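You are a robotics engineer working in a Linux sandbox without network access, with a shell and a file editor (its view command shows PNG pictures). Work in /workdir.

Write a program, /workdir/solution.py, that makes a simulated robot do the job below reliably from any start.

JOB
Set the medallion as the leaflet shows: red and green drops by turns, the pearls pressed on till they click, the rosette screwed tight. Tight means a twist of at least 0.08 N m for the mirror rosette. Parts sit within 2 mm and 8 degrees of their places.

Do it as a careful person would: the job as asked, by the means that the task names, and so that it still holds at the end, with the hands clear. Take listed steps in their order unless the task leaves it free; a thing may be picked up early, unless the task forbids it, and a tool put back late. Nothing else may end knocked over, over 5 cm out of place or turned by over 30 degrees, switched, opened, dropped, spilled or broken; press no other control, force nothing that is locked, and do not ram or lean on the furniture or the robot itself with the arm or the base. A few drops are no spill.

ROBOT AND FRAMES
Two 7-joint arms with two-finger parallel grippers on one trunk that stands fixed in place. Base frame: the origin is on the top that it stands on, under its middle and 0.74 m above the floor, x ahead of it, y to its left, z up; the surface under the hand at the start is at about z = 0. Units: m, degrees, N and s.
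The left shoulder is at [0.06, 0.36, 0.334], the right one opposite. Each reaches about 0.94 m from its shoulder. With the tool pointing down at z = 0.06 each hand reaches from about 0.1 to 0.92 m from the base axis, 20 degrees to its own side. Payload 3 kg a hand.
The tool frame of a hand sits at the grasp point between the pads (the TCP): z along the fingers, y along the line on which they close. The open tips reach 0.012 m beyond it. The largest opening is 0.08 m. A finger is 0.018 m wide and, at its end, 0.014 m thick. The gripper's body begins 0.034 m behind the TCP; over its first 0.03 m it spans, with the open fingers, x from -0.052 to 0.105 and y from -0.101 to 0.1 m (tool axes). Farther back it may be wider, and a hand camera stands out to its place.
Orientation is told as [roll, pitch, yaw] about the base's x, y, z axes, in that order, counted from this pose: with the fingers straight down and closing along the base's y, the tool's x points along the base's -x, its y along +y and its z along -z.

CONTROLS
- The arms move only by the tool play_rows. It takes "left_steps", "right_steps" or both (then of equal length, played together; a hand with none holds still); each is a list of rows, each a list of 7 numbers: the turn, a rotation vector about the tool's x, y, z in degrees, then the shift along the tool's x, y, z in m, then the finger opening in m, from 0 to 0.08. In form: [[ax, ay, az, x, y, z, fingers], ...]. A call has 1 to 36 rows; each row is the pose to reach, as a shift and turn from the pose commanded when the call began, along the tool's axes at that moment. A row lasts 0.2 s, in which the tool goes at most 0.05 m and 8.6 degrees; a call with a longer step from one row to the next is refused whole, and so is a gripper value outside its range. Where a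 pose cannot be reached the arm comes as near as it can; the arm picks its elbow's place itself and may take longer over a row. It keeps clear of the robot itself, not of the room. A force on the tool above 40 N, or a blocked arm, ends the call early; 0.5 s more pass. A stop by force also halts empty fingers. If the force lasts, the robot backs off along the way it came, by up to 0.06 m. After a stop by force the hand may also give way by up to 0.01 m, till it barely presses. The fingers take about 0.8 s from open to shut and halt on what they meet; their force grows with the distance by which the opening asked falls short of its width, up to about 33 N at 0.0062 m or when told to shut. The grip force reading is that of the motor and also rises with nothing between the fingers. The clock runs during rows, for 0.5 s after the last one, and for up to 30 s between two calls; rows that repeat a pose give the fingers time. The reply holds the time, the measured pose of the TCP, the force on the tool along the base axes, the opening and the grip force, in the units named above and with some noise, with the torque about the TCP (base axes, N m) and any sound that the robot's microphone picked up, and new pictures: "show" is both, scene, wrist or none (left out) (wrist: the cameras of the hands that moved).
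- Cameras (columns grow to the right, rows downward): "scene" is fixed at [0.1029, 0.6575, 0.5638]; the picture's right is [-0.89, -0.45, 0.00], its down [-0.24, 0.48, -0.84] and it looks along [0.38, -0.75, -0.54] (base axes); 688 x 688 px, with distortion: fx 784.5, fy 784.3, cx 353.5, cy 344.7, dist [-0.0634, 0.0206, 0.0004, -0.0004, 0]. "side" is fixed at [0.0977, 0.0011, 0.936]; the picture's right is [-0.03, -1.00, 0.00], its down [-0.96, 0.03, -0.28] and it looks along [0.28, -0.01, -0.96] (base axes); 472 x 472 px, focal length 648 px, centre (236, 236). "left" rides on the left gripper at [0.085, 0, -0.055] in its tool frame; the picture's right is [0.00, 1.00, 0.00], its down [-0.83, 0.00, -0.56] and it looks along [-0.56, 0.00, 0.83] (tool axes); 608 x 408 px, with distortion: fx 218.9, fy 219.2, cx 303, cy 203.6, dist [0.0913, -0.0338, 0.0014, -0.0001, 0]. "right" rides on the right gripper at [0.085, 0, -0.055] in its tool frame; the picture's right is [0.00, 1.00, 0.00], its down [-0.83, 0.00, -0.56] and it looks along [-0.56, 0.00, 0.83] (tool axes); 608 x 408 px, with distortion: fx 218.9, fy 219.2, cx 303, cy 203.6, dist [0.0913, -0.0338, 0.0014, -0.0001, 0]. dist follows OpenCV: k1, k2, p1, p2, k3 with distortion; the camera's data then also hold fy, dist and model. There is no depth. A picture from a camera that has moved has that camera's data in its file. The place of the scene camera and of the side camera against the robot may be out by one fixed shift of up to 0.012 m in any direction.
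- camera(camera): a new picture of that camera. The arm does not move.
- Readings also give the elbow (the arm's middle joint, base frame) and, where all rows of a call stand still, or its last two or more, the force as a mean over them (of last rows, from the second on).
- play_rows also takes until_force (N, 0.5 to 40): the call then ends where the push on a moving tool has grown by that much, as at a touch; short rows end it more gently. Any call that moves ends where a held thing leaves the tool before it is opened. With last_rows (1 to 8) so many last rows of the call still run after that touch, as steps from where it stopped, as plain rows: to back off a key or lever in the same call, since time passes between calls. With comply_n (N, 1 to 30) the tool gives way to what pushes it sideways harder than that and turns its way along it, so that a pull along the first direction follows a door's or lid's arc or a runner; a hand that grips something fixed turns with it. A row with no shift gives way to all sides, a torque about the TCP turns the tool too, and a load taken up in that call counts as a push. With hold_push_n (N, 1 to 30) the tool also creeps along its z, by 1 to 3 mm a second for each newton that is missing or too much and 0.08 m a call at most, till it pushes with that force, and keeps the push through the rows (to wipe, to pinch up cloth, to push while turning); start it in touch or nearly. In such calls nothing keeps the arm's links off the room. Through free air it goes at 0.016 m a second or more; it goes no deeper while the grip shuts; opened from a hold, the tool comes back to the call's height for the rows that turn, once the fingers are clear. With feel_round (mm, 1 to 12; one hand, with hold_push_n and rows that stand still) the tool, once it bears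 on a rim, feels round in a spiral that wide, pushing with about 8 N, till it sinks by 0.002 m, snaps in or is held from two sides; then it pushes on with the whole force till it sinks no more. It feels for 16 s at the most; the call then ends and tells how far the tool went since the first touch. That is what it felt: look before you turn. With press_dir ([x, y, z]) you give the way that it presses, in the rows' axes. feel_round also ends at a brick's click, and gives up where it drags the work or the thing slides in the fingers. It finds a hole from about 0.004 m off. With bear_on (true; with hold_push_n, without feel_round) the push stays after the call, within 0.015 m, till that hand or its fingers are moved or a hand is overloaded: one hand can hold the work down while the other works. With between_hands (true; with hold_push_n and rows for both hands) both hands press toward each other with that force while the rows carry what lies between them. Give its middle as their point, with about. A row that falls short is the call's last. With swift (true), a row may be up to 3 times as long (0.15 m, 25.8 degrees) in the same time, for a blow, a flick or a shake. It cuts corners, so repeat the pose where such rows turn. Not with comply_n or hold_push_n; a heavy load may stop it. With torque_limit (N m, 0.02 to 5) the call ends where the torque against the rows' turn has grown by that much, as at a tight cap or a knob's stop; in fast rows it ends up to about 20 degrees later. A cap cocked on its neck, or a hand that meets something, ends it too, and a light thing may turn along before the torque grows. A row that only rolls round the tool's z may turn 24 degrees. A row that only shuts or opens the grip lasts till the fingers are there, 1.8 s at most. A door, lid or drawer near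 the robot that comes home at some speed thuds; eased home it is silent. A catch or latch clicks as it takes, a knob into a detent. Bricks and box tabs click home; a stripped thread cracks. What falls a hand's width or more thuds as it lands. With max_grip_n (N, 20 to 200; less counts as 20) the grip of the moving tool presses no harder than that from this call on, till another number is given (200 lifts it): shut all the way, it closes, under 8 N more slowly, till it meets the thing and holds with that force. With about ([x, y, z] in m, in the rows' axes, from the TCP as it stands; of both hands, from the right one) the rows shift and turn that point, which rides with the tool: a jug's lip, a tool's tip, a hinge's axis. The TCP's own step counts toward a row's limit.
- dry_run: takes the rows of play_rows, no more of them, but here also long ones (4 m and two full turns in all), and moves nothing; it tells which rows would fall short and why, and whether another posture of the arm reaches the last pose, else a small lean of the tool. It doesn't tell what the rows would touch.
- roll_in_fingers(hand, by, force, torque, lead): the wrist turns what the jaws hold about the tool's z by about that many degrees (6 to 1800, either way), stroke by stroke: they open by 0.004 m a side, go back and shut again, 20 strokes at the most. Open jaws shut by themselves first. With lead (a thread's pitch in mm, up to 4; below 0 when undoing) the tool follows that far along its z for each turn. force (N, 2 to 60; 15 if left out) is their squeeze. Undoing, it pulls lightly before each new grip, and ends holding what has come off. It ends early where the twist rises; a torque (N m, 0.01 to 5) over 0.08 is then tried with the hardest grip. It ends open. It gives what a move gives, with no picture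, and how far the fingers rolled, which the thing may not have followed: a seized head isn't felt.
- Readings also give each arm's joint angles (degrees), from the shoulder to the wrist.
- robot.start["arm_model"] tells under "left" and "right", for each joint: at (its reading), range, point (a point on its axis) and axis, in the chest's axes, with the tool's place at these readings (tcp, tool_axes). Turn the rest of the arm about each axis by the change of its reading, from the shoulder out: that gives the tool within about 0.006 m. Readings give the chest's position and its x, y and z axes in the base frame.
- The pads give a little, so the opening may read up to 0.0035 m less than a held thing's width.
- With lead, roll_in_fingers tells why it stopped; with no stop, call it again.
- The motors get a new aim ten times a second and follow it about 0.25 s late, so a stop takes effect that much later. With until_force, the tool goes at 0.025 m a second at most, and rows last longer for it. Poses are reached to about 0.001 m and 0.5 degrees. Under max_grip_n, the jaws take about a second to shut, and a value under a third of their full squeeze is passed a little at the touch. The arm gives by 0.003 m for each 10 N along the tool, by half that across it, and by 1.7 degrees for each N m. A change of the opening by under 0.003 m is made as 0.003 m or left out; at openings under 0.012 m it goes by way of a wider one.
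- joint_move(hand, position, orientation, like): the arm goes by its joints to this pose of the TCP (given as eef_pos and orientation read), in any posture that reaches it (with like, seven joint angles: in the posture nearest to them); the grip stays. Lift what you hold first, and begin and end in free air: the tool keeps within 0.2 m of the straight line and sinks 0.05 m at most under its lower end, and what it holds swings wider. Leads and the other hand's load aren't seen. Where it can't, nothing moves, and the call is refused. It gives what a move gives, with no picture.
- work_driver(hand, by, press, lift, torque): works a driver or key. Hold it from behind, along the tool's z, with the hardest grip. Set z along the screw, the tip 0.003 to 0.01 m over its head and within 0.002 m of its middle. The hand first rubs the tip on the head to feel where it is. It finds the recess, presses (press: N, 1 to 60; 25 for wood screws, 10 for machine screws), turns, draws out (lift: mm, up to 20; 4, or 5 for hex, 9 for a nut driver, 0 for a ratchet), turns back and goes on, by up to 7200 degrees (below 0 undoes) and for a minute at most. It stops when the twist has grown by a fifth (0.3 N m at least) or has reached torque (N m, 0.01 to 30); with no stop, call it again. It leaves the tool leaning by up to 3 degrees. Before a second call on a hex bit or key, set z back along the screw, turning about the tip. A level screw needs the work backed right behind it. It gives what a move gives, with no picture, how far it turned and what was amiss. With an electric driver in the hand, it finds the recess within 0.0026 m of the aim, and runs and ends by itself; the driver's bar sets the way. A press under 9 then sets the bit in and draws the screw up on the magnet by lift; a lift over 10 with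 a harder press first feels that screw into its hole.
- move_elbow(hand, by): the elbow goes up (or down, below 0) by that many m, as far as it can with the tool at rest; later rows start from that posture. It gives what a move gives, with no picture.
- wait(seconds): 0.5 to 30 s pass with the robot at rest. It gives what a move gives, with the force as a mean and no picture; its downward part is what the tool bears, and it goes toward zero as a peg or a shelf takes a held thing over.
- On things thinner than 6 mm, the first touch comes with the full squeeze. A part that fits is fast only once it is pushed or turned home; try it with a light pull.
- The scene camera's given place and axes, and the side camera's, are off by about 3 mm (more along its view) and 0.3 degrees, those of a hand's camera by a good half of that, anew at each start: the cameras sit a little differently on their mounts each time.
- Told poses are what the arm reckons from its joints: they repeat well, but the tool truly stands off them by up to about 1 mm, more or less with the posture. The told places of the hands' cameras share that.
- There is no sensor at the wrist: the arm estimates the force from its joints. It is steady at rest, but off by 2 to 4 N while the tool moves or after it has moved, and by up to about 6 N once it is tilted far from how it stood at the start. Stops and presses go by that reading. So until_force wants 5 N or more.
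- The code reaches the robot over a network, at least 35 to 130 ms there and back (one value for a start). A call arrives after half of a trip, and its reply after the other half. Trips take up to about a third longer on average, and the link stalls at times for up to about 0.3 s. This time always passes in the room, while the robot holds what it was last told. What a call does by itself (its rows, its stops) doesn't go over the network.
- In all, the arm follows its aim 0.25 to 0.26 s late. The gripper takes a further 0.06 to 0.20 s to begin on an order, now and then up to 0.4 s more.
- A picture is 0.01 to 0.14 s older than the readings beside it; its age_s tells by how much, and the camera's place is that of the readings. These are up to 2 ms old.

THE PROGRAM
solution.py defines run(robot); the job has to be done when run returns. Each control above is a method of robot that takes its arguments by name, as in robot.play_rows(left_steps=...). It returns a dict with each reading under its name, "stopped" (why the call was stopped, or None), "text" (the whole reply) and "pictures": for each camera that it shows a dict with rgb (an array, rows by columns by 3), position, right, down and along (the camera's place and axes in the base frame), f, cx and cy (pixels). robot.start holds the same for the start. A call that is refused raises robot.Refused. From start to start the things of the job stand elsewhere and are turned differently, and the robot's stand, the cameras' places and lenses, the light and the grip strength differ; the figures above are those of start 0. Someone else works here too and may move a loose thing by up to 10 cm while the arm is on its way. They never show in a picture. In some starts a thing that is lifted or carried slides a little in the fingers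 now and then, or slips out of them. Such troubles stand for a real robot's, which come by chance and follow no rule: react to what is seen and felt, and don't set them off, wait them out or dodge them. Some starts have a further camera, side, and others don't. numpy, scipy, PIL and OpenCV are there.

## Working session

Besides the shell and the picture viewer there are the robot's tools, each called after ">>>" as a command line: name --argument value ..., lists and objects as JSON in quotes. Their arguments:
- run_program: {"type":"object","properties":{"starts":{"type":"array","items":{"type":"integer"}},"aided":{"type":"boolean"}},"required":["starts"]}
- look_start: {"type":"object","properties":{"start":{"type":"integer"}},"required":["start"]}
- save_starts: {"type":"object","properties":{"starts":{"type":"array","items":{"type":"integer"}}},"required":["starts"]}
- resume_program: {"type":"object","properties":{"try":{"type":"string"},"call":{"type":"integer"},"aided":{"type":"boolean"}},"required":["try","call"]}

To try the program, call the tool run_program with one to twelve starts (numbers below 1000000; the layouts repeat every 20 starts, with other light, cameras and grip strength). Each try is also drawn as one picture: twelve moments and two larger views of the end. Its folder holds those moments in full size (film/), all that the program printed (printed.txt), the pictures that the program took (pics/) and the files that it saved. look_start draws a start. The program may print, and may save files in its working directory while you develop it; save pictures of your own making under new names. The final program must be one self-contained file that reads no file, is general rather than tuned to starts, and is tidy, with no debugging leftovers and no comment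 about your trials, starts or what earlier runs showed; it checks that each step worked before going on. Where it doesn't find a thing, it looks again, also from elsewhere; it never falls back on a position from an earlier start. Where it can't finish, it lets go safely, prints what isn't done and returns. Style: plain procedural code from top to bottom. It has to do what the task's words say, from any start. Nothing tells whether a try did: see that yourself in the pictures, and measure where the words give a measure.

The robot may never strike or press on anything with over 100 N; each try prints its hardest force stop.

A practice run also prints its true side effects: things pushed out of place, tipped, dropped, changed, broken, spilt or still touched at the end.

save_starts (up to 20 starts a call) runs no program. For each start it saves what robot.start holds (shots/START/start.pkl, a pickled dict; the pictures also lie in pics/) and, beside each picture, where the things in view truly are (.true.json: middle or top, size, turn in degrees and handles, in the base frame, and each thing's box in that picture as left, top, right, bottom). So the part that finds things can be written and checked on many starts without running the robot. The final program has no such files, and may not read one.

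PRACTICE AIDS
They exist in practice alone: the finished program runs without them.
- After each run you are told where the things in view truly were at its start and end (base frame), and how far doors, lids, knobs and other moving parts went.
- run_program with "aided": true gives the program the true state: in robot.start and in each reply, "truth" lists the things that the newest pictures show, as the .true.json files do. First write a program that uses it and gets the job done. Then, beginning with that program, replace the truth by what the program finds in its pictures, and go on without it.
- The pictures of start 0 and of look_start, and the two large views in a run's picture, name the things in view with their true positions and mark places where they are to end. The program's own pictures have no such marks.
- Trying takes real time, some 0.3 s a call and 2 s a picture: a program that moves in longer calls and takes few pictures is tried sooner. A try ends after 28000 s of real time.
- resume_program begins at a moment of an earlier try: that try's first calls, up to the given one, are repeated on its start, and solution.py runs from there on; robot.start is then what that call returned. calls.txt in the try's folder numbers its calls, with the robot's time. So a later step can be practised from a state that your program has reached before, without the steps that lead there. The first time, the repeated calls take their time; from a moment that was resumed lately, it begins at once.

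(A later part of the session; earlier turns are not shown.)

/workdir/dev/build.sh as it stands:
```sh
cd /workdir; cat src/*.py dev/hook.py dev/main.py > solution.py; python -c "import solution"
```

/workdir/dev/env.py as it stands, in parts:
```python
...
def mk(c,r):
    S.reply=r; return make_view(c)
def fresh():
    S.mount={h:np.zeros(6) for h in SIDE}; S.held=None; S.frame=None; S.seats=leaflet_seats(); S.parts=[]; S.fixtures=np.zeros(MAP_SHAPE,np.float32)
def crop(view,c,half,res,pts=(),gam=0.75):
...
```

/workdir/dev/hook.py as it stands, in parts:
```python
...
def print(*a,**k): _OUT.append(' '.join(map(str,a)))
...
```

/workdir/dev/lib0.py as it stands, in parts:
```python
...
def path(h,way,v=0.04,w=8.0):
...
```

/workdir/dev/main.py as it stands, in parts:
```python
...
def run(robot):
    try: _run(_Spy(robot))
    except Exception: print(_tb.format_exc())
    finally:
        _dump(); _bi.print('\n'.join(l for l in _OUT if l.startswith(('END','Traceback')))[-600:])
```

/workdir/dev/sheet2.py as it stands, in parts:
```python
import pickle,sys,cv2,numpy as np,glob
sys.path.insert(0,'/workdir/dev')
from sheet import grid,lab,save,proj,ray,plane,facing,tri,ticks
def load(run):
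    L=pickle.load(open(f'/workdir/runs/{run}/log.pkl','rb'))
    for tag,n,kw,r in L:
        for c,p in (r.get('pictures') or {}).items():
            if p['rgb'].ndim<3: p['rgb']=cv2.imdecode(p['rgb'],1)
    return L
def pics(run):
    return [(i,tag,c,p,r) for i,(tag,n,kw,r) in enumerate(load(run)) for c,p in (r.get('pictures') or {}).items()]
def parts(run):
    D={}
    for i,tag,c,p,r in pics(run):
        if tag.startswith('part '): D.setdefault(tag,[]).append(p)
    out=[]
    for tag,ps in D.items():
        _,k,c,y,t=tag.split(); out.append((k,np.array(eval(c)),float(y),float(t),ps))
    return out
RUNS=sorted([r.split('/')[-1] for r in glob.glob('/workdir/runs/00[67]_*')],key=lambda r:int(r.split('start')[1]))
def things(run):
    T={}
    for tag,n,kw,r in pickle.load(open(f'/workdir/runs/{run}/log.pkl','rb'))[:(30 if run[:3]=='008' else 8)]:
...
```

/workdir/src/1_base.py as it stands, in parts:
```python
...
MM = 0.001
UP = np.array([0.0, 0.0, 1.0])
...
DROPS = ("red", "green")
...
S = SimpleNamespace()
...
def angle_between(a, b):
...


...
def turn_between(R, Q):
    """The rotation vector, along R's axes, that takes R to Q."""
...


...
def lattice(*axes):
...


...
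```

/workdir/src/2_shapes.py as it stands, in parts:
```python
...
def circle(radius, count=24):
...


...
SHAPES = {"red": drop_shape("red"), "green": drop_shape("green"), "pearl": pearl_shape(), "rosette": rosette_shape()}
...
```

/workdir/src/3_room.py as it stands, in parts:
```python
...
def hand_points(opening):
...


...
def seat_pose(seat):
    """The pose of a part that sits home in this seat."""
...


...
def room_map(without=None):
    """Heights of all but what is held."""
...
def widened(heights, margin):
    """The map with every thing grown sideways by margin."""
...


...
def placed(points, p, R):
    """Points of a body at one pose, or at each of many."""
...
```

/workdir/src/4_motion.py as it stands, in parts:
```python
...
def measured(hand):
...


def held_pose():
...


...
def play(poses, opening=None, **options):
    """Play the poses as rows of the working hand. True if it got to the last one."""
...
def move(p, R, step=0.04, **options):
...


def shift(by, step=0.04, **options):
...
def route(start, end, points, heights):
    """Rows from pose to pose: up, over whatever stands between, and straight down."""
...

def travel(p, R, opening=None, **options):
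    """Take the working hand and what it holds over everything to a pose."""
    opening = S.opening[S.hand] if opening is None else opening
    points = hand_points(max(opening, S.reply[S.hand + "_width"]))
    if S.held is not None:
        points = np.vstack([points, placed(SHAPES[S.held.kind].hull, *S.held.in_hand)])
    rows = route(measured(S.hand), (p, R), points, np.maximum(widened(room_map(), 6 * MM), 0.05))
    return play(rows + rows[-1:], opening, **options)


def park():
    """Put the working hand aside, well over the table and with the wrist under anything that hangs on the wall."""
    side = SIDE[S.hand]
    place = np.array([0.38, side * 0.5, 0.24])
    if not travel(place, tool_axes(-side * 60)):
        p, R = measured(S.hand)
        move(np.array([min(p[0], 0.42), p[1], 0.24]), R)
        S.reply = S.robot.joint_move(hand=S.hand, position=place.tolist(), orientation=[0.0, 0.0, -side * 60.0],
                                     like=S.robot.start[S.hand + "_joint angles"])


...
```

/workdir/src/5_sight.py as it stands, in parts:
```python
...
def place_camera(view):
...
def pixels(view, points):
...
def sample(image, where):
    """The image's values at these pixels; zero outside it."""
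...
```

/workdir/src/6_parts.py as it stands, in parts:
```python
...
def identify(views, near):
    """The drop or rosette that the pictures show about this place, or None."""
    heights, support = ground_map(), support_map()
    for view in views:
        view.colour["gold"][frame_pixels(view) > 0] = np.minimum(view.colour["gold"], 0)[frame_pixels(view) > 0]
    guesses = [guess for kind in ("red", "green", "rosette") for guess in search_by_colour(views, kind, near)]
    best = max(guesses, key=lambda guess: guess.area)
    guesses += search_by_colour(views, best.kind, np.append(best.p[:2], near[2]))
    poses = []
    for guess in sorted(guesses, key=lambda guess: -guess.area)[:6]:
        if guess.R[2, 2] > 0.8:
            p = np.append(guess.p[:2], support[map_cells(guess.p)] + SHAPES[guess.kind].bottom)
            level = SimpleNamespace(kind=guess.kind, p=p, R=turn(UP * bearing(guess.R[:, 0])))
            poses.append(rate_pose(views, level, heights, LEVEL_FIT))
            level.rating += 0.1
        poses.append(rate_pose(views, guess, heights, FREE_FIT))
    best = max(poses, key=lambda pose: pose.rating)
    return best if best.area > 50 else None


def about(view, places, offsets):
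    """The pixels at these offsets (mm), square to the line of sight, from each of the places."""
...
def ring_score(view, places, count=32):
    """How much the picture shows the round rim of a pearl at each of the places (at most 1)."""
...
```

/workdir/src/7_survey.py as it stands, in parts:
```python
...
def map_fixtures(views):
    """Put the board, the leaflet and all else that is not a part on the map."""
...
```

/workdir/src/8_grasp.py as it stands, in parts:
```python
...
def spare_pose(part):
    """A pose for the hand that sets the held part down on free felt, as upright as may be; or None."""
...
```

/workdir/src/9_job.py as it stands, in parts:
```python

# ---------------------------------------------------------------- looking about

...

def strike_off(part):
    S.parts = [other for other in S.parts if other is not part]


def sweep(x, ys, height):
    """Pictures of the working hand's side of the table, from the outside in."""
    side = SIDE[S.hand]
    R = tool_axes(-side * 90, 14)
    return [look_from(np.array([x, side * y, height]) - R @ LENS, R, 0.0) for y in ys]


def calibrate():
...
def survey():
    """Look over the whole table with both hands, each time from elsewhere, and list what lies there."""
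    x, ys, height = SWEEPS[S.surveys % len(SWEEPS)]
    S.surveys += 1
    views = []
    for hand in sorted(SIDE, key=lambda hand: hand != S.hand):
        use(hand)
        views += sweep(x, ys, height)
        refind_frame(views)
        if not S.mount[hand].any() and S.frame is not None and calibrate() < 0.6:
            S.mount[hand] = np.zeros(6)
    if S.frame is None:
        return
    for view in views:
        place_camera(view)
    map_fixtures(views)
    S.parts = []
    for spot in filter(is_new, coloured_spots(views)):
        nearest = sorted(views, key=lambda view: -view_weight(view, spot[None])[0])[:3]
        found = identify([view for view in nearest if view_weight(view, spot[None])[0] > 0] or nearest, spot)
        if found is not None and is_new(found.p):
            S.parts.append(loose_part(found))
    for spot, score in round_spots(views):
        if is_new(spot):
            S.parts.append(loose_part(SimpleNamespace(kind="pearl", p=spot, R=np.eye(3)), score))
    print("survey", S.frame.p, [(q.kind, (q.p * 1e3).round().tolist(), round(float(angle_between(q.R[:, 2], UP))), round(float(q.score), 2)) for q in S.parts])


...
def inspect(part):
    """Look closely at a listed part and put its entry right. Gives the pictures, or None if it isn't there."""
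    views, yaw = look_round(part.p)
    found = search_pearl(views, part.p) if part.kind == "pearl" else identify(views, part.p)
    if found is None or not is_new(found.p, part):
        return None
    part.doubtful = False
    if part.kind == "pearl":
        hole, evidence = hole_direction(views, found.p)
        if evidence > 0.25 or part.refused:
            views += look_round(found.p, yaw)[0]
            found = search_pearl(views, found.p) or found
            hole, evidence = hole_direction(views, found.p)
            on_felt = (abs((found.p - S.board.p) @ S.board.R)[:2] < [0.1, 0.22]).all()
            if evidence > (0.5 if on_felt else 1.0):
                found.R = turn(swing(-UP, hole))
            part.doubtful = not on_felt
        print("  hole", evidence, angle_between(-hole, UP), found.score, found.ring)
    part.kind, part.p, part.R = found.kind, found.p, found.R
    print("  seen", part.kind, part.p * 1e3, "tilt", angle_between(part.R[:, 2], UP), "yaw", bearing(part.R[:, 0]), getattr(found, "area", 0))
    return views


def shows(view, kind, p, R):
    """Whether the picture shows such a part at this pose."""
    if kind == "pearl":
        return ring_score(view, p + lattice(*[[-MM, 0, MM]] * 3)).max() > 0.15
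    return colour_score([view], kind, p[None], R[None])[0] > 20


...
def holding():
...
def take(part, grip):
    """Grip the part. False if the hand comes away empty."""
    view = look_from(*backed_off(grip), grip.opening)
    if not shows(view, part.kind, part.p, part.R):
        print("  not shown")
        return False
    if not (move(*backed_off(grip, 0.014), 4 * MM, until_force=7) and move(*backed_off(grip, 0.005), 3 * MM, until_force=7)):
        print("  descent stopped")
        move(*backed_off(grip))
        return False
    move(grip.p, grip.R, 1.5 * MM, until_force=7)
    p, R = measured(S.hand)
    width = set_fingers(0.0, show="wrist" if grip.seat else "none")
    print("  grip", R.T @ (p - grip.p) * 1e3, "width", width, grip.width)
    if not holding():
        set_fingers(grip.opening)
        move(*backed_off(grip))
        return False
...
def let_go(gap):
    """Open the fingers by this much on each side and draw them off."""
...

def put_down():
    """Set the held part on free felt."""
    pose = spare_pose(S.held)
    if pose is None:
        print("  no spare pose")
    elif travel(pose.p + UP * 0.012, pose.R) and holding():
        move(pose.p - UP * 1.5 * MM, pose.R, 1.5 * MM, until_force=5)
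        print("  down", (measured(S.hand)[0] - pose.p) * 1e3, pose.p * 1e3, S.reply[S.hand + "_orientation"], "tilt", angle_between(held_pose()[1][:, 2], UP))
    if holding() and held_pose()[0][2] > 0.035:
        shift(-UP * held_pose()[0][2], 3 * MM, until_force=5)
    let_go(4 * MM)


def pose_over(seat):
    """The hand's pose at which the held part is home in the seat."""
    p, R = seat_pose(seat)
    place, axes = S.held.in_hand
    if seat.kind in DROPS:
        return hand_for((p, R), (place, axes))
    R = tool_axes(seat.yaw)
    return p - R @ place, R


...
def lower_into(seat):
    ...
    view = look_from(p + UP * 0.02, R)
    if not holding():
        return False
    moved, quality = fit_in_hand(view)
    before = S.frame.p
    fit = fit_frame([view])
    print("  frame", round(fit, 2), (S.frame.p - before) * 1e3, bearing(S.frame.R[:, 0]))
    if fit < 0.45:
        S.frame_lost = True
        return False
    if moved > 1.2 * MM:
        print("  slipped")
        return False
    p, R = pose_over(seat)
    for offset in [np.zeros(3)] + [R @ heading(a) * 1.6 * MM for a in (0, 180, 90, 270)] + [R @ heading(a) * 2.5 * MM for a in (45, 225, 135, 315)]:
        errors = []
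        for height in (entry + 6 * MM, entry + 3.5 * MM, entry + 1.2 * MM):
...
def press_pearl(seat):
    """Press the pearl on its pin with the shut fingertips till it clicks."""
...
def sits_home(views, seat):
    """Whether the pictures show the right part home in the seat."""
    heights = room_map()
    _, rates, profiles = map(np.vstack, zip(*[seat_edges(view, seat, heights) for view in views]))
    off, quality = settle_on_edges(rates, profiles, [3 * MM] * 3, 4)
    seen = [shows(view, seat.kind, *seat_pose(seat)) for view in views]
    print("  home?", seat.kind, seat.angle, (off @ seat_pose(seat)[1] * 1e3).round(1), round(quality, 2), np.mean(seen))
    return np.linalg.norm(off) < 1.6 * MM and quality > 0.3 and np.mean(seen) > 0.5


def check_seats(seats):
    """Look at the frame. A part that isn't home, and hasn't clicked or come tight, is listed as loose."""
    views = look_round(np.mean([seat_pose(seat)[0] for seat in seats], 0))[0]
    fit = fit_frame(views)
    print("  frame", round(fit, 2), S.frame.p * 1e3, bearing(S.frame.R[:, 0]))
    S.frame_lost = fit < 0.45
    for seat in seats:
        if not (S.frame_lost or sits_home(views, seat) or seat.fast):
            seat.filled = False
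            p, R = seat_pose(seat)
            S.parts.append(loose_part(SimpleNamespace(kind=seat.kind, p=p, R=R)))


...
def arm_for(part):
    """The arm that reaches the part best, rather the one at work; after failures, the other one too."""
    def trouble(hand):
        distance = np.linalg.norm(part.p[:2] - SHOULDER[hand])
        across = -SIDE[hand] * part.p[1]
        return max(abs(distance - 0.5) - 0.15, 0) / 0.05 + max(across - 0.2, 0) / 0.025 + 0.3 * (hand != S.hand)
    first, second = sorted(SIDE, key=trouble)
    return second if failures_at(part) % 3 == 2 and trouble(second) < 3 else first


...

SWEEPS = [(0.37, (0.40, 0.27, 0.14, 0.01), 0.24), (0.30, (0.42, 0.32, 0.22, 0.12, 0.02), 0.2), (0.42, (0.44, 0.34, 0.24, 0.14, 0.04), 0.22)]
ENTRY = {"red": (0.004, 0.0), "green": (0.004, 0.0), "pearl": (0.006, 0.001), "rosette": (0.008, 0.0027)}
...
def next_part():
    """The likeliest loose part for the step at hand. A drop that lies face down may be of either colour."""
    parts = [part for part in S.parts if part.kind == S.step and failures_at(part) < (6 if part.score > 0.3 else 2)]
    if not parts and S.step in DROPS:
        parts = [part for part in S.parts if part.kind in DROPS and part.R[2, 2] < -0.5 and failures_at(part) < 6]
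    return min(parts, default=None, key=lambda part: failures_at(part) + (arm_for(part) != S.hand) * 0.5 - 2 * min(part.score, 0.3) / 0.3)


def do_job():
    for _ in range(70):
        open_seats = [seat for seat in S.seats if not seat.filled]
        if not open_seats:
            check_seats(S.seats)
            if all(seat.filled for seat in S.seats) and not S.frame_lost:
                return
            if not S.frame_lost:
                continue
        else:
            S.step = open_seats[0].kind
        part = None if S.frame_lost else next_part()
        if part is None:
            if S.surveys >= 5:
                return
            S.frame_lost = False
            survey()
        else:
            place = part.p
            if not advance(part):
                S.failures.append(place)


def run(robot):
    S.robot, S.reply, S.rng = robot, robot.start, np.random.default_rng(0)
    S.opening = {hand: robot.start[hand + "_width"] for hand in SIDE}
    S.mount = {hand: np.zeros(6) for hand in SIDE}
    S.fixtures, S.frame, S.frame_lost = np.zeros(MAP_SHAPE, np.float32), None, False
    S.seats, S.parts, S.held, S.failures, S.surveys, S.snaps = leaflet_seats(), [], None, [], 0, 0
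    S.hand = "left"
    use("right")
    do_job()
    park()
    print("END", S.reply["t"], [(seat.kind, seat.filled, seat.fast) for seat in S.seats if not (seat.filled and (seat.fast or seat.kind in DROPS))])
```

```bash
cd /workdir && cat > dev/t13.py <<'E'
exec(open('/workdir/dev/env.py').read())
fresh()
L=sh.load('010_start60'); ims=[]
print([(i,list(r['pictures'])[0][0],round(r['t'])) for i,(t,n,kw,r) in enumerate(L) if r.get('pictures') and 100<r['t']<180])
for i,(t,n,kw,r) in enumerate(L):
    if r.get('pictures') and 100<r['t']<180:
        c=list(r['pictures'])[0]; v=mk(c,r)
        if r[c+'_width']<0.0385:
            p=min([np.array([306.4,59.5,16.5])*MM,np.array([482.3,-185.8,12.5])*MM],key=lambda p:np.linalg.norm(p-v.place))
            a=crop(v,p,0.04,0.00025); v.lens=dict(v.lens,rgb=np.dstack([(v.colour[k]*127+128).astype(np.uint8) for k in ('red','gold','green')]))
            ims.append(np.vstack([a,crop(v,p,0.04,0.00025,gam=1)]))
cv2.imwrite('/workdir/v/a.png',cv2.cvtColor(np.hstack(ims[:6]),cv2.COLOR_RGB2BGR))
L=pickle.load(open('/workdir/runs/010_start67/log.pkl','rb'))
for i,(t,n,kw,r) in enumerate(L):
    if 't' in r and 184<r['t']<197: print(i,kw,r['t'],r['right_eef_pos'],r['right_orientation'],r['right_force'],r['right_wrist_torque'],r['stopped'],r['right_joint angles'])
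E
python dev/t13.py
```

```text
[(37, 'l', 104), (38, 'l', 106), (39, 'l', 108), (41, 'l', 111), (43, 'r', 118), (44, 'r', 120), (45, 'r', 121), (47, 'r', 130), (48, 'r', 135), (49, 'r', 137), (50, 'r', 139), (52, 'r', 143), (56, 'r', 150), (57, 'r', 152), (58, 'r', 154), (60, 'r', 162), (62, 'l', 170), (63, 'l', 172), (64, 'l', 174), (66, 'l', 176), (67, 'l', 179)]
85 {} 185.2 [0.4857, -0.2541, 0.0337] [-10.1, 24.4, -179.7] [-0.3, -0.3, 0.1] [-0.05, -0.03, -0.23] None [2.2, 29.0, 7.5, 156.8, -6.3, -31.1, -168.4]
87 {} 193.2 [0.3836, -0.2214, 0.0396] [-0.5, 45.2, 29.2] [-0.9, -2.3, 0.1] [-0.03, 0.05, -0.09] None [56.0, 31.8, -29.3, 130.8, 11.8, 67.5, -14.4]
88 {'until_force': 5} 194.3 [0.3837, -0.2212, 0.0389] [-0.4, 45.1, 29.4] [-0.4, -1.3, -0.2] [-0.17, 0.12, -0.04] stopped in row 3 (right hand): the force on the tool changed by as much as was asked; the commanded pose now lies on the row's line, as far along as the tool got [56.0, 31.9, -29.1, 130.8, 11.8, 67.2, -14.5]
89 {} 195.3 [0.3837, -0.2211, 0.0391] [-0.5, 45.1, 29.4] [-0.5, -1.3, -0.5] [-0.19, 0.13, -0.04] None [56.0, 31.9, -29.1, 130.8, 11.8, 67.3, -14.4]
90 {} 196.8 [0.3958, -0.2137, 0.0534] [-0.5, 45.1, 29.3] [0.6, -2.5, -0.2] [-0.13, 0.1, -0.24] None [55.8, 31.2, -29.4, 128.4, 11.0, 70.2, -13.8]
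```

View /workdir/v/a.png

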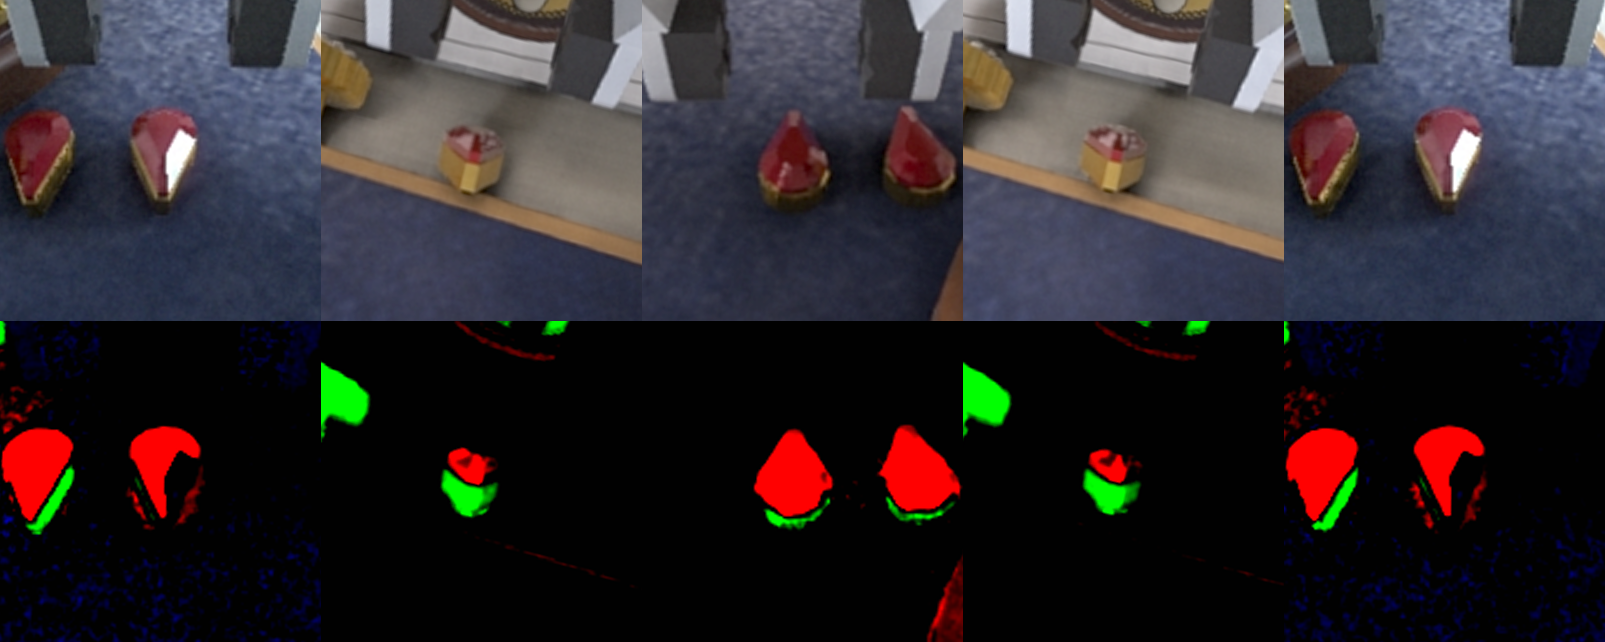

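```bash
cd /workdir && cat > dev/ed.py <<'E'
def sub(f,a,b,n=1):
    f='/workdir/'+f
    s=open(f).read(); assert s.count(a)>=1,(f,a); open(f,'w').write(s.replace(a,b) if n==0 else s.replace(a,b,n))
def between(f,a,b,new):
    f='/workdir/'+f
    s=open(f).read(); i=s.index(a); j=s.index(b,i) if b else len(s); open(f,'w').write(s[:i]+new+s[j:])
E
cat dev/main.py; python - <<'E'
import sys; sys.path.insert(0,'/workdir/dev')
from ed import *
sub('dev/main.py',"l.startswith(('END','Traceback'))","l.startswith(('END','Traceback')) or 'leant' in l or 'blocked' in l")
f='src/4_motion.py'
between(f,'def travel','def park','''def raise_elbow():
    """The elbow tends to sink in toward the trunk, where it is in the arm's way."""
    if abs(S.reply[S.hand + "_elbow"][1]) < 0.22:
        before = S.reply[S.hand + "_elbow"]
        S.reply = S.robot.move_elbow(hand=S.hand, by=0.25)
        print("    elbow", before, S.reply[S.hand + "_elbow"], S.reply[S.hand + "_joint angles"])


def travel(p, R, opening=None, **options):
    """Take the working hand and what it holds over everything to a pose."""
    opening = S.opening[S.hand] if opening is None else opening
    points = hand_points(max(opening, S.reply[S.hand + "_width"]))
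    if S.held is not None:
        points = np.vstack([points, placed(SHAPES[S.held.kind].hull, *S.held.in_hand)])
    heights = np.maximum(widened(room_map(), 6 * MM), 0.05)
    for _ in range(2):
        rows = route(measured(S.hand), (p, R), points, heights)
        if play(rows + rows[-1:], opening, **options):
            return True
        if "robot's body" not in S.reply["text"]:
            break
        raise_elbow()
    return False


''')
f='src/9_job.py'
sub(f,'S.frame_lost','S.stale',0)
sub(f,'''    for view in views:
        place_camera(view)
    map_fixtures(views)
''','''    for view in views:
        place_camera(view)
    S.overviews = S.overviews[:10] + views
    map_fixtures(S.overviews)
''')
between(f,'def shows','# ------','''def shows(view, part):
    """Whether the picture shows the part where it is listed."""
    if part.kind == "pearl":
        return ring_score(view, part.p + lattice(*[[-MM, 0, MM]] * 3)).max() > 0.15
    colours = np.max([view.colour[colour] for colour in SHAPES[part.kind].colours if colour != "mirror"], 0)
    return np.mean(sample(colours, pixels(view, placed(SHAPES[part.kind].spots, part.p, part.R))) > 0) > 0.15


''')
sub(f,'shows(view, part.kind, part.p, part.R)','shows(view, part)')
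sub(f,'''        print("  descent stopped")
''','''        print("  descent stopped")
        S.stale = True
''')
between(f,'def put_down','def pose_over','''def put_down():
    """Set the held part on free felt."""
    raise_elbow()
    pose = spare_pose(S.held)
    if pose is None:
        print("  no spare pose")
    elif travel(pose.p + UP * 0.012, pose.R) and holding():
        for force in (6, 8):
            if measured(S.hand)[0][2] > pose.p[2] + 2 * MM:
                move(pose.p - UP * 1.5 * MM, pose.R, 1.5 * MM, until_force=force)
        print("  down", (measured(S.hand)[0] - pose.p) * 1e3, pose.p * 1e3, S.reply[S.hand + "_orientation"], "tilt", angle_between(held_pose()[1][:, 2], UP))
    if holding() and held_pose()[0][2] > 0.035:
        shift(-UP * held_pose()[0][2], 3 * MM, until_force=7)
    let_go(4 * MM)


''')
between(f,'    seen = [shows(view, seat.kind','def check_seats','''    print("  home?", seat.kind, seat.angle, (off @ seat_pose(seat)[1] * 1e3).round(1), round(quality, 2))
    return np.linalg.norm(off) < 1.6 * MM and quality > (0.35 if seat.kind in DROPS else 0.55)


''')
sub(f,'''    if part.kind == "pearl":
        press_pearl(seat)
        seat.fast = S.snaps > snaps
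''','''    for _ in range(2):
        if part.kind == "pearl" and not seat.fast:
            press_pearl(seat)
            seat.fast = S.snaps > snaps
''')
sub(f,'max(across - 0.2, 0) / 0.025','max(across - 0.1, 0) / 0.1 + max(across - 0.25, 0) / 0.02')
sub(f,'trouble(second) < 3','trouble(second) < 4')
sub(f,'''        strike_off(part)
        return False
    grip =''','''        strike_off(part)
        S.stale = part.score > 0.3
        return False
    for seat in S.seats:
        p, R = seat_pose(seat)
        if seat.kind == part.kind in DROPS and np.linalg.norm(part.p - p) < 2 * MM and np.linalg.norm(turn_between(R, part.R)) < 8:
            seat.filled = seat.fast = True
            strike_off(part)
            return True
    raise_elbow()
    grip =''')
sub(f,'- 2 * min(part.score, 0.3) / 0.3','- 4 * min(part.score, 0.35) / 0.35')
sub(f,'(0.30, (0.42, 0.32, 0.22, 0.12, 0.02), 0.2), (0.42','(0.39, (0.42, 0.32, 0.22, 0.12, 0.02), 0.2), (0.42')
sub(f,'S.surveys >= 5','S.surveys >= 8')
sub(f,'range(70)','range(90)')
sub(f,'    S.hand = "left"\n','    S.hand, S.overviews = "left", []\n')
f='src/6_parts.py'
sub(f,'''    return best if best.area > 50 else None
''','''    around = [sample(view.colour[SHAPES[best.kind].colours[-1]], about(view, best.p[None], circle(21))) > 0 for view in views]
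    return best if best.area > 50 and (best.kind == "rosette" or np.mean(around) < 0.25) else None
''')
E
bash dev/build.sh
```

```text
import traceback as _tb
np.set_printoptions(precision=1,suppress=True,linewidth=200)
_run=run
def run(robot):
    try: _run(_Spy(robot))
    except Exception: print(_tb.format_exc())
    finally:
        _dump(); _bi.print('\n'.join(l for l in _OUT if l.startswith(('END','Traceback')))[-600:])
```

>>> run_program --starts '[80,69,77,78,74,87]'

```text
start 80: the program ran to its end; ended at 4250 s after 3045 calls; force stops 0; side effects: none; picture: runs/011_start80/film.png
truly, at the start (base frame, m): red drop stone middle [0.365, 0.08, 0.017], turned -108.0 degrees; green drop stone middle [0.236, 0.154, 0.017], turned -5.0 degrees; red drop stone middle [0.481, 0.259, 0.007], turned 149.0 degrees; green drop stone middle [0.491, 0.004, 0.007], turned -130.0 degrees; red drop stone middle [0.482, -0.186, 0.013], turned 22.0 degrees; green drop stone middle [0.375, -0.245, 0.017], turned 179.0 degrees; half drilled pearl middle [0.362, 0.162, 0.017], turned 72.0 degrees; half drilled pearl middle [0.4, 0.106, 0.017], turned 6.0 degrees; half drilled pearl middle [0.296, 0.238, 0.007], turned -54.0 degrees; half drilled pearl middle [0.404, -0.193, 0.017], turned -30.0 degrees; half drilled pearl middle [0.276, -0.211, 0.017], turned 148.0 degrees; half drilled pearl middle [0.228, -0.076, 0.007], turned -87.0 degrees; mirror rosette middle [0.486, -0.13, 0.015], turned 14.0 degrees; medallion leaflet middle [0.619, -0.057, 0.133], turned -90.0 degrees; medallion frame middle [0.37, -0.04, 0.026], turned -90.0 degrees; blue setting board middle [0.355, -0.04, 0.009], turned -90.0 degrees
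truly, at the end (base frame, m): red drop stone middle [0.371, -0.074, 0.041], turned -93.0 degrees; green drop stone middle [0.397, -0.06, 0.041], turned -32.0 degrees; red drop stone middle [0.398, -0.032, 0.041], turned 28.0 degrees; green drop stone middle [0.346, -0.058, 0.041], turned -153.0 degrees; red drop stone middle [0.347, -0.029, 0.041], turned 147.0 degrees; green drop stone middle [0.374, -0.015, 0.041], turned 88.0 degrees; half drilled pearl middle [0.401, 0.0, 0.043], turned 111.0 degrees; half drilled pearl middle [0.397, -0.092, 0.043], turned -1.0 degrees; half drilled pearl middle [0.344, -0.089, 0.043], turned -122.0 degrees; half drilled pearl middle [0.348, 0.002, 0.043], turned -6.0 degrees; half drilled pearl middle [0.319, -0.042, 0.043], turned 89.0 degrees; half drilled pearl middle [0.425, -0.047, 0.043], turned 106.0 degrees; mirror rosette middle [0.372, -0.045, 0.046], turned 101.0 degrees; pink kurti middle [0.375, -0.573, 0.032], its own corners (two of the hem, then the upper outer ends) [[0.37, -0.494, 0.001], [0.378, -0.566, 0.001], [0.276, -0.622, 0.001], [0.451, -0.518, 0.001]], the middle of its top edge [0.352, -0.657, 0.005], 20% lying open; teal end bead middle [0.335, 0.511, 0.01], turned 90.0 degrees; pearl thread middle [0.408, 0.413, 0.005]
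END 4250.1 []

start 69: the program ran to its end; ended at 1551 s after 961 calls; force stops 0; side effects: none; picture: runs/011_start69/film.png
truly, at the start (base frame, m): red drop stone middle [0.467, 0.094, 0.017], turned 59.0 degrees; green drop stone middle [0.369, -0.333, 0.007], turned 139.0 degrees; red drop stone middle [0.3, -0.156, 0.017], turned 55.0 degrees; green drop stone middle [0.482, -0.106, 0.013], turned -3.0 degrees; red drop stone middle [0.402, -0.241, 0.017], turned 49.0 degrees; green drop stone middle [0.449, -0.241, 0.017], turned -164.0 degrees; half drilled pearl middle [0.35, 0.155, 0.017], turned 90.0 degrees; half drilled pearl middle [0.352, 0.09, 0.017], turned 90.0 degrees; half drilled pearl middle [0.257, 0.182, 0.017], turned -93.0 degrees; half drilled pearl middle [0.341, -0.188, 0.017], turned -13.0 degrees; half drilled pearl middle [0.289, -0.306, 0.007], turned 121.0 degrees; half drilled pearl middle [0.217, -0.063, 0.007], turned 60.0 degrees; mirror rosette middle [0.409, -0.183, 0.022], turned 178.0 degrees; reel holder middle [0.53, 0.34, 0.023], turned -90.0 degrees; medallion leaflet middle [0.62, -0.029, 0.133], turned -88.0 degrees; medallion frame middle [0.37, -0.04, 0.026], turned -90.0 degrees
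truly, at the end (base frame, m): red drop stone middle [0.369, -0.071, 0.041], turned -91.0 degrees; green drop stone middle [0.369, -0.013, 0.041], turned 91.0 degrees; red drop stone middle [0.395, -0.028, 0.041], turned 30.0 degrees; green drop stone middle [0.344, -0.057, 0.041], turned -150.0 degrees; red drop stone middle [0.344, -0.027, 0.041], turned 150.0 degrees; green drop stone middle [0.394, -0.057, 0.041], turned -30.0 degrees; half drilled pearl middle [0.316, -0.042, 0.043], turned 15.0 degrees; half drilled pearl middle [0.396, -0.088, 0.043], turned 84.0 degrees; half drilled pearl middle [0.343, -0.088, 0.043], turned -176.0 degrees; half drilled pearl middle [0.343, 0.004, 0.043], turned 43.0 degrees; half drilled pearl middle [0.396, 0.004, 0.043], turned 128.0 degrees; half drilled pearl middle [0.422, -0.042, 0.043], turned -70.0 degrees; mirror rosette middle [0.369, -0.042, 0.046], turned -150.0 degrees; pink kurti middle [0.374, -0.573, 0.032], its own corners (two of the hem, then the upper outer ends) [[0.37, -0.494, 0.001], [0.378, -0.566, 0.001], [0.276, -0.622, 0.001], [0.451, -0.518, 0.001]], the middle of its top edge [0.351, -0.657, 0.005], 20% lying open; teal end bead middle [0.335, 0.511, 0.01], turned 90.0 degrees; pearl thread middle [0.408, 0.413, 0.005]
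END 1551.1 []

start 77: the program ran to its end; ended at 3050 s after 1817 calls; force stops 0; side effects: none; picture: runs/011_start77/film.png
truly, at the start (base frame, m): red drop stone middle [0.442, 0.111, 0.017], turned -1.0 degrees; green drop stone middle [0.252, 0.09, 0.017], turned 23.0 degrees; red drop stone middle [0.301, 0.124, 0.017], turned 118.0 degrees; green drop stone middle [0.496, 0.051, 0.007], turned 80.0 degrees; red drop stone middle [0.398, -0.214, 0.017], turned -161.0 degrees; green drop stone middle [0.466, -0.238, 0.017], turned 124.0 degrees; half drilled pearl middle [0.35, 0.155, 0.017], turned 90.0 degrees; half drilled pearl middle [0.348, 0.101, 0.017], turned -132.0 degrees; half drilled pearl middle [0.294, 0.212, 0.007], turned -103.0 degrees; half drilled pearl middle [0.351, -0.154, 0.017], turned 119.0 degrees; half drilled pearl middle [0.312, -0.275, 0.017], turned -18.0 degrees; half drilled pearl middle [0.243, -0.11, 0.017], turned 166.0 degrees; mirror rosette middle [0.516, -0.13, 0.02], turned 116.0 degrees; reel holder middle [0.53, 0.34, 0.023], turned -90.0 degrees; medallion frame middle [0.37, -0.04, 0.026], turned -90.0 degrees; blue setting board middle [0.355, -0.04, 0.009], turned -90.0 degrees
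truly, at the end (base frame, m): red drop stone middle [0.397, -0.022, 0.041], turned 30.0 degrees; green drop stone middle [0.397, -0.051, 0.041], turned -30.0 degrees; red drop stone middle [0.347, -0.022, 0.041], turned 149.0 degrees; green drop stone middle [0.346, -0.051, 0.041], turned -150.0 degrees; red drop stone middle [0.371, -0.066, 0.041], turned -91.0 degrees; green drop stone middle [0.372, -0.008, 0.041], turned 90.0 degrees; half drilled pearl middle [0.319, -0.036, 0.043], turned 16.0 degrees; half drilled pearl middle [0.398, -0.083, 0.043], turned -107.0 degrees; half drilled pearl middle [0.399, 0.009, 0.043], turned -133.0 degrees; half drilled pearl middle [0.346, 0.009, 0.043], turned 134.0 degrees; half drilled pearl middle [0.345, -0.082, 0.043], turned -50.0 degrees; half drilled pearl middle [0.425, -0.037, 0.043], turned 114.0 degrees; mirror rosette middle [0.3, 0.053, 0.022], turned -178.0 degrees; pink kurti middle [0.374, -0.573, 0.032], its own corners (two of the hem, then the upper outer ends) [[0.37, -0.494, 0.001], [0.378, -0.566, 0.001], [0.276, -0.622, 0.001], [0.451, -0.518, 0.001]], the middle of its top edge [0.351, -0.657, 0.005], 20% lying open; pearl thread middle [0.408, 0.413, 0.005]; reel holder middle [0.53, 0.34, 0.023], turned -90.0 degrees
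END 3049.6 [('rosette', False, False)]

start 78: the program ran to its end; ended at 1133 s after 670 calls; force stops 0; side effects: none; picture: runs/011_start78/film.png
truly, at the start (base frame, m): red drop stone middle [0.349, -0.168, 0.017], turned -179.0 degrees; green drop stone middle [0.225, -0.258, 0.007], turned -97.0 degrees; red drop stone middle [0.311, 0.155, 0.017], turned -123.0 degrees; green drop stone middle [0.468, 0.163, 0.017], turned 101.0 degrees; red drop stone middle [0.463, -0.095, 0.017], turned 93.0 degrees; green drop stone middle [0.49, 0.001, 0.007], turned 75.0 degrees; half drilled pearl middle [0.403, 0.143, 0.017], turned -178.0 degrees; half drilled pearl middle [0.36, 0.122, 0.017], turned -14.0 degrees; half drilled pearl middle [0.252, 0.178, 0.017], turned 150.0 degrees; half drilled pearl middle [0.358, -0.206, 0.017], turned -177.0 degrees; half drilled pearl middle [0.315, -0.294, 0.007], turned -88.0 degrees; half drilled pearl middle [0.24, -0.073, 0.017], turned -25.0 degrees; mirror rosette middle [0.487, -0.179, 0.014], turned -107.0 degrees; reel holder middle [0.53, 0.34, 0.023], turned -90.0 degrees; medallion leaflet middle [0.63, -0.035, 0.133], turned -90.0 degrees; medallion frame middle [0.37, -0.04, 0.026], turned -90.0 degrees
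truly, at the end (base frame, m): red drop stone middle [0.344, -0.025, 0.041], turned 149.0 degrees; green drop stone middle [0.393, -0.056, 0.041], turned -31.0 degrees; red drop stone middle [0.368, -0.07, 0.041], turned -91.0 degrees; green drop stone middle [0.343, -0.054, 0.041], turned -151.0 degrees; red drop stone middle [0.394, -0.026, 0.041], turned 29.0 degrees; green drop stone middle [0.369, -0.011, 0.041], turned 88.0 degrees; half drilled pearl middle [0.396, 0.005, 0.043], turned 162.0 degrees; half drilled pearl middle [0.341, -0.086, 0.043], turned -22.0 degrees; half drilled pearl middle [0.394, -0.087, 0.043], turned 129.0 degrees; half drilled pearl middle [0.343, 0.006, 0.043], turned -153.0 degrees; half drilled pearl middle [0.315, -0.039, 0.043], turned 20.0 degrees; half drilled pearl middle [0.421, -0.041, 0.043], turned -26.0 degrees; mirror rosette middle [0.368, -0.04, 0.046], turned -31.0 degrees; pink kurti middle [0.375, -0.573, 0.032], its own corners (two of the hem, then the upper outer ends) [[0.37, -0.494, 0.001], [0.378, -0.566, 0.001], [0.276, -0.622, 0.001], [0.451, -0.518, 0.001]], the middle of its top edge [0.352, -0.657, 0.005], 20% lying open; teal end bead middle [0.335, 0.511, 0.01], turned 90.0 degrees; pearl thread middle [0.408, 0.413, 0.005]
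END 1133.4 []

start 74: the program ran to its end; ended at 4425 s after 3451 calls; force stops 0; side effects: none; picture: runs/011_start74/film.png
truly, at the start (base frame, m): red drop stone middle [0.512, 0.116, 0.007], turned -83.0 degrees; green drop stone middle [0.239, -0.153, 0.017], turned 127.0 degrees; red drop stone middle [0.356, 0.35, 0.007], turned -28.0 degrees; green drop stone middle [0.469, -0.112, 0.017], turned -1.0 degrees; red drop stone middle [0.466, -0.144, 0.017], turned 176.0 degrees; green drop stone middle [0.381, -0.158, 0.017], turned -136.0 degrees; half drilled pearl middle [0.399, 0.218, 0.017], turned 174.0 degrees; half drilled pearl middle [0.368, 0.195, 0.017], turned 86.0 degrees; half drilled pearl middle [0.295, 0.326, 0.007], turned -17.0 degrees; half drilled pearl middle [0.355, -0.075, 0.017], turned 90.0 degrees; half drilled pearl middle [0.283, -0.199, 0.007], turned 107.0 degrees; half drilled pearl middle [0.222, 0.014, 0.007], turned 43.0 degrees; mirror rosette middle [0.423, -0.07, 0.022], turned 90.0 degrees; medallion leaflet middle [0.622, 0.037, 0.133], turned -92.0 degrees; medallion frame middle [0.37, 0.06, 0.026], turned -90.0 degrees; blue setting board middle [0.355, 0.06, 0.009], turned -90.0 degrees
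truly, at the end (base frame, m): red drop stone middle [0.396, 0.07, 0.041], turned 31.0 degrees; green drop stone middle [0.346, 0.04, 0.041], turned -149.0 degrees; red drop stone middle [0.372, 0.026, 0.041], turned -89.0 degrees; green drop stone middle [0.371, 0.084, 0.041], turned 92.0 degrees; red drop stone middle [0.346, 0.069, 0.041], turned 151.0 degrees; green drop stone middle [0.397, 0.041, 0.041], turned -29.0 degrees; half drilled pearl middle [0.397, 0.101, 0.043], turned 147.0 degrees; half drilled pearl middle [0.344, 0.1, 0.043], turned 171.0 degrees; half drilled pearl middle [0.318, 0.054, 0.043], turned -116.0 degrees; half drilled pearl middle [0.346, 0.009, 0.043], turned 95.0 degrees; half drilled pearl middle [0.399, 0.009, 0.043], turned 147.0 degrees; half drilled pearl middle [0.424, 0.056, 0.043], turned 42.0 degrees; mirror rosette middle [0.371, 0.055, 0.046], turned 107.0 degrees; pink kurti middle [0.374, -0.473, 0.032], its own corners (two of the hem, then the upper outer ends) [[0.37, -0.394, 0.001], [0.378, -0.466, 0.001], [0.276, -0.522, 0.001], [0.451, -0.418, 0.001]], the middle of its top edge [0.352, -0.557, 0.005], 20% lying open; pearl thread middle [0.408, 0.513, 0.005]; reel holder middle [0.53, 0.44, 0.023], turned -90.0 degrees
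END 4424.8 []

start 87: the program ran to its end; ended at 1121 s after 576 calls; force stops 2, the hardest at 142 N; side effects: none; picture: runs/011_start87/film.png
truly, at the start (base frame, m): red drop stone middle [0.422, 0.102, 0.017], turned 133.0 degrees; green drop stone middle [0.377, -0.312, 0.007], turned 173.0 degrees; red drop stone middle [0.396, 0.252, 0.007], turned 151.0 degrees; green drop stone middle [0.493, 0.162, 0.007], turned -86.0 degrees; red drop stone middle [0.482, -0.251, 0.013], turned 0.0 degrees; green drop stone middle [0.486, -0.058, 0.007], turned -94.0 degrees; half drilled pearl middle [0.336, 0.158, 0.017], turned 3.0 degrees; half drilled pearl middle [0.377, 0.098, 0.017], turned -171.0 degrees; half drilled pearl middle [0.253, 0.163, 0.017], turned 147.0 degrees; half drilled pearl middle [0.357, -0.134, 0.017], turned 94.0 degrees; half drilled pearl middle [0.216, -0.254, 0.007], turned -121.0 degrees; half drilled pearl middle [0.246, -0.107, 0.017], turned 123.0 degrees; mirror rosette middle [0.445, -0.187, 0.022], turned -164.0 degrees; reel holder middle [0.53, 0.34, 0.023], turned -90.0 degrees; medallion leaflet middle [0.619, -0.033, 0.133], turned -92.0 degrees; medallion frame middle [0.37, -0.04, 0.026], turned -90.0 degrees
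truly, at the end (base frame, m): red drop stone middle [0.395, -0.026, 0.041], turned 32.0 degrees; green drop stone middle [0.37, -0.011, 0.041], turned 90.0 degrees; red drop stone middle [0.37, -0.069, 0.041], turned -89.0 degrees; green drop stone middle [0.345, -0.055, 0.041], turned -150.0 degrees; red drop stone middle [0.345, -0.026, 0.041], turned 149.0 degrees; green drop stone middle [0.395, -0.054, 0.041], turned -29.0 degrees; half drilled pearl middle [0.396, 0.006, 0.043], turned 80.0 degrees; half drilled pearl middle [0.344, -0.087, 0.043], turned 178.0 degrees; half drilled pearl middle [0.317, -0.041, 0.043], turned 97.0 degrees; half drilled pearl middle [0.343, 0.005, 0.043], turned 108.0 degrees; half drilled pearl middle [0.397, -0.086, 0.043], turned -11.0 degrees; half drilled pearl middle [0.423, -0.04, 0.043], turned 112.0 degrees; mirror rosette middle [0.37, -0.04, 0.046], turned -127.0 degrees; pink kurti middle [0.374, -0.573, 0.032], its own corners (two of the hem, then the upper outer ends) [[0.37, -0.494, 0.001], [0.378, -0.566, 0.001], [0.276, -0.622, 0.001], [0.451, -0.518, 0.001]], the middle of its top edge [0.351, -0.657, 0.005], 20% lying open; teal end bead middle [0.335, 0.511, 0.01], turned 90.0 degrees; pearl thread middle [0.408, 0.413, 0.005]
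END 1120.7 []
```

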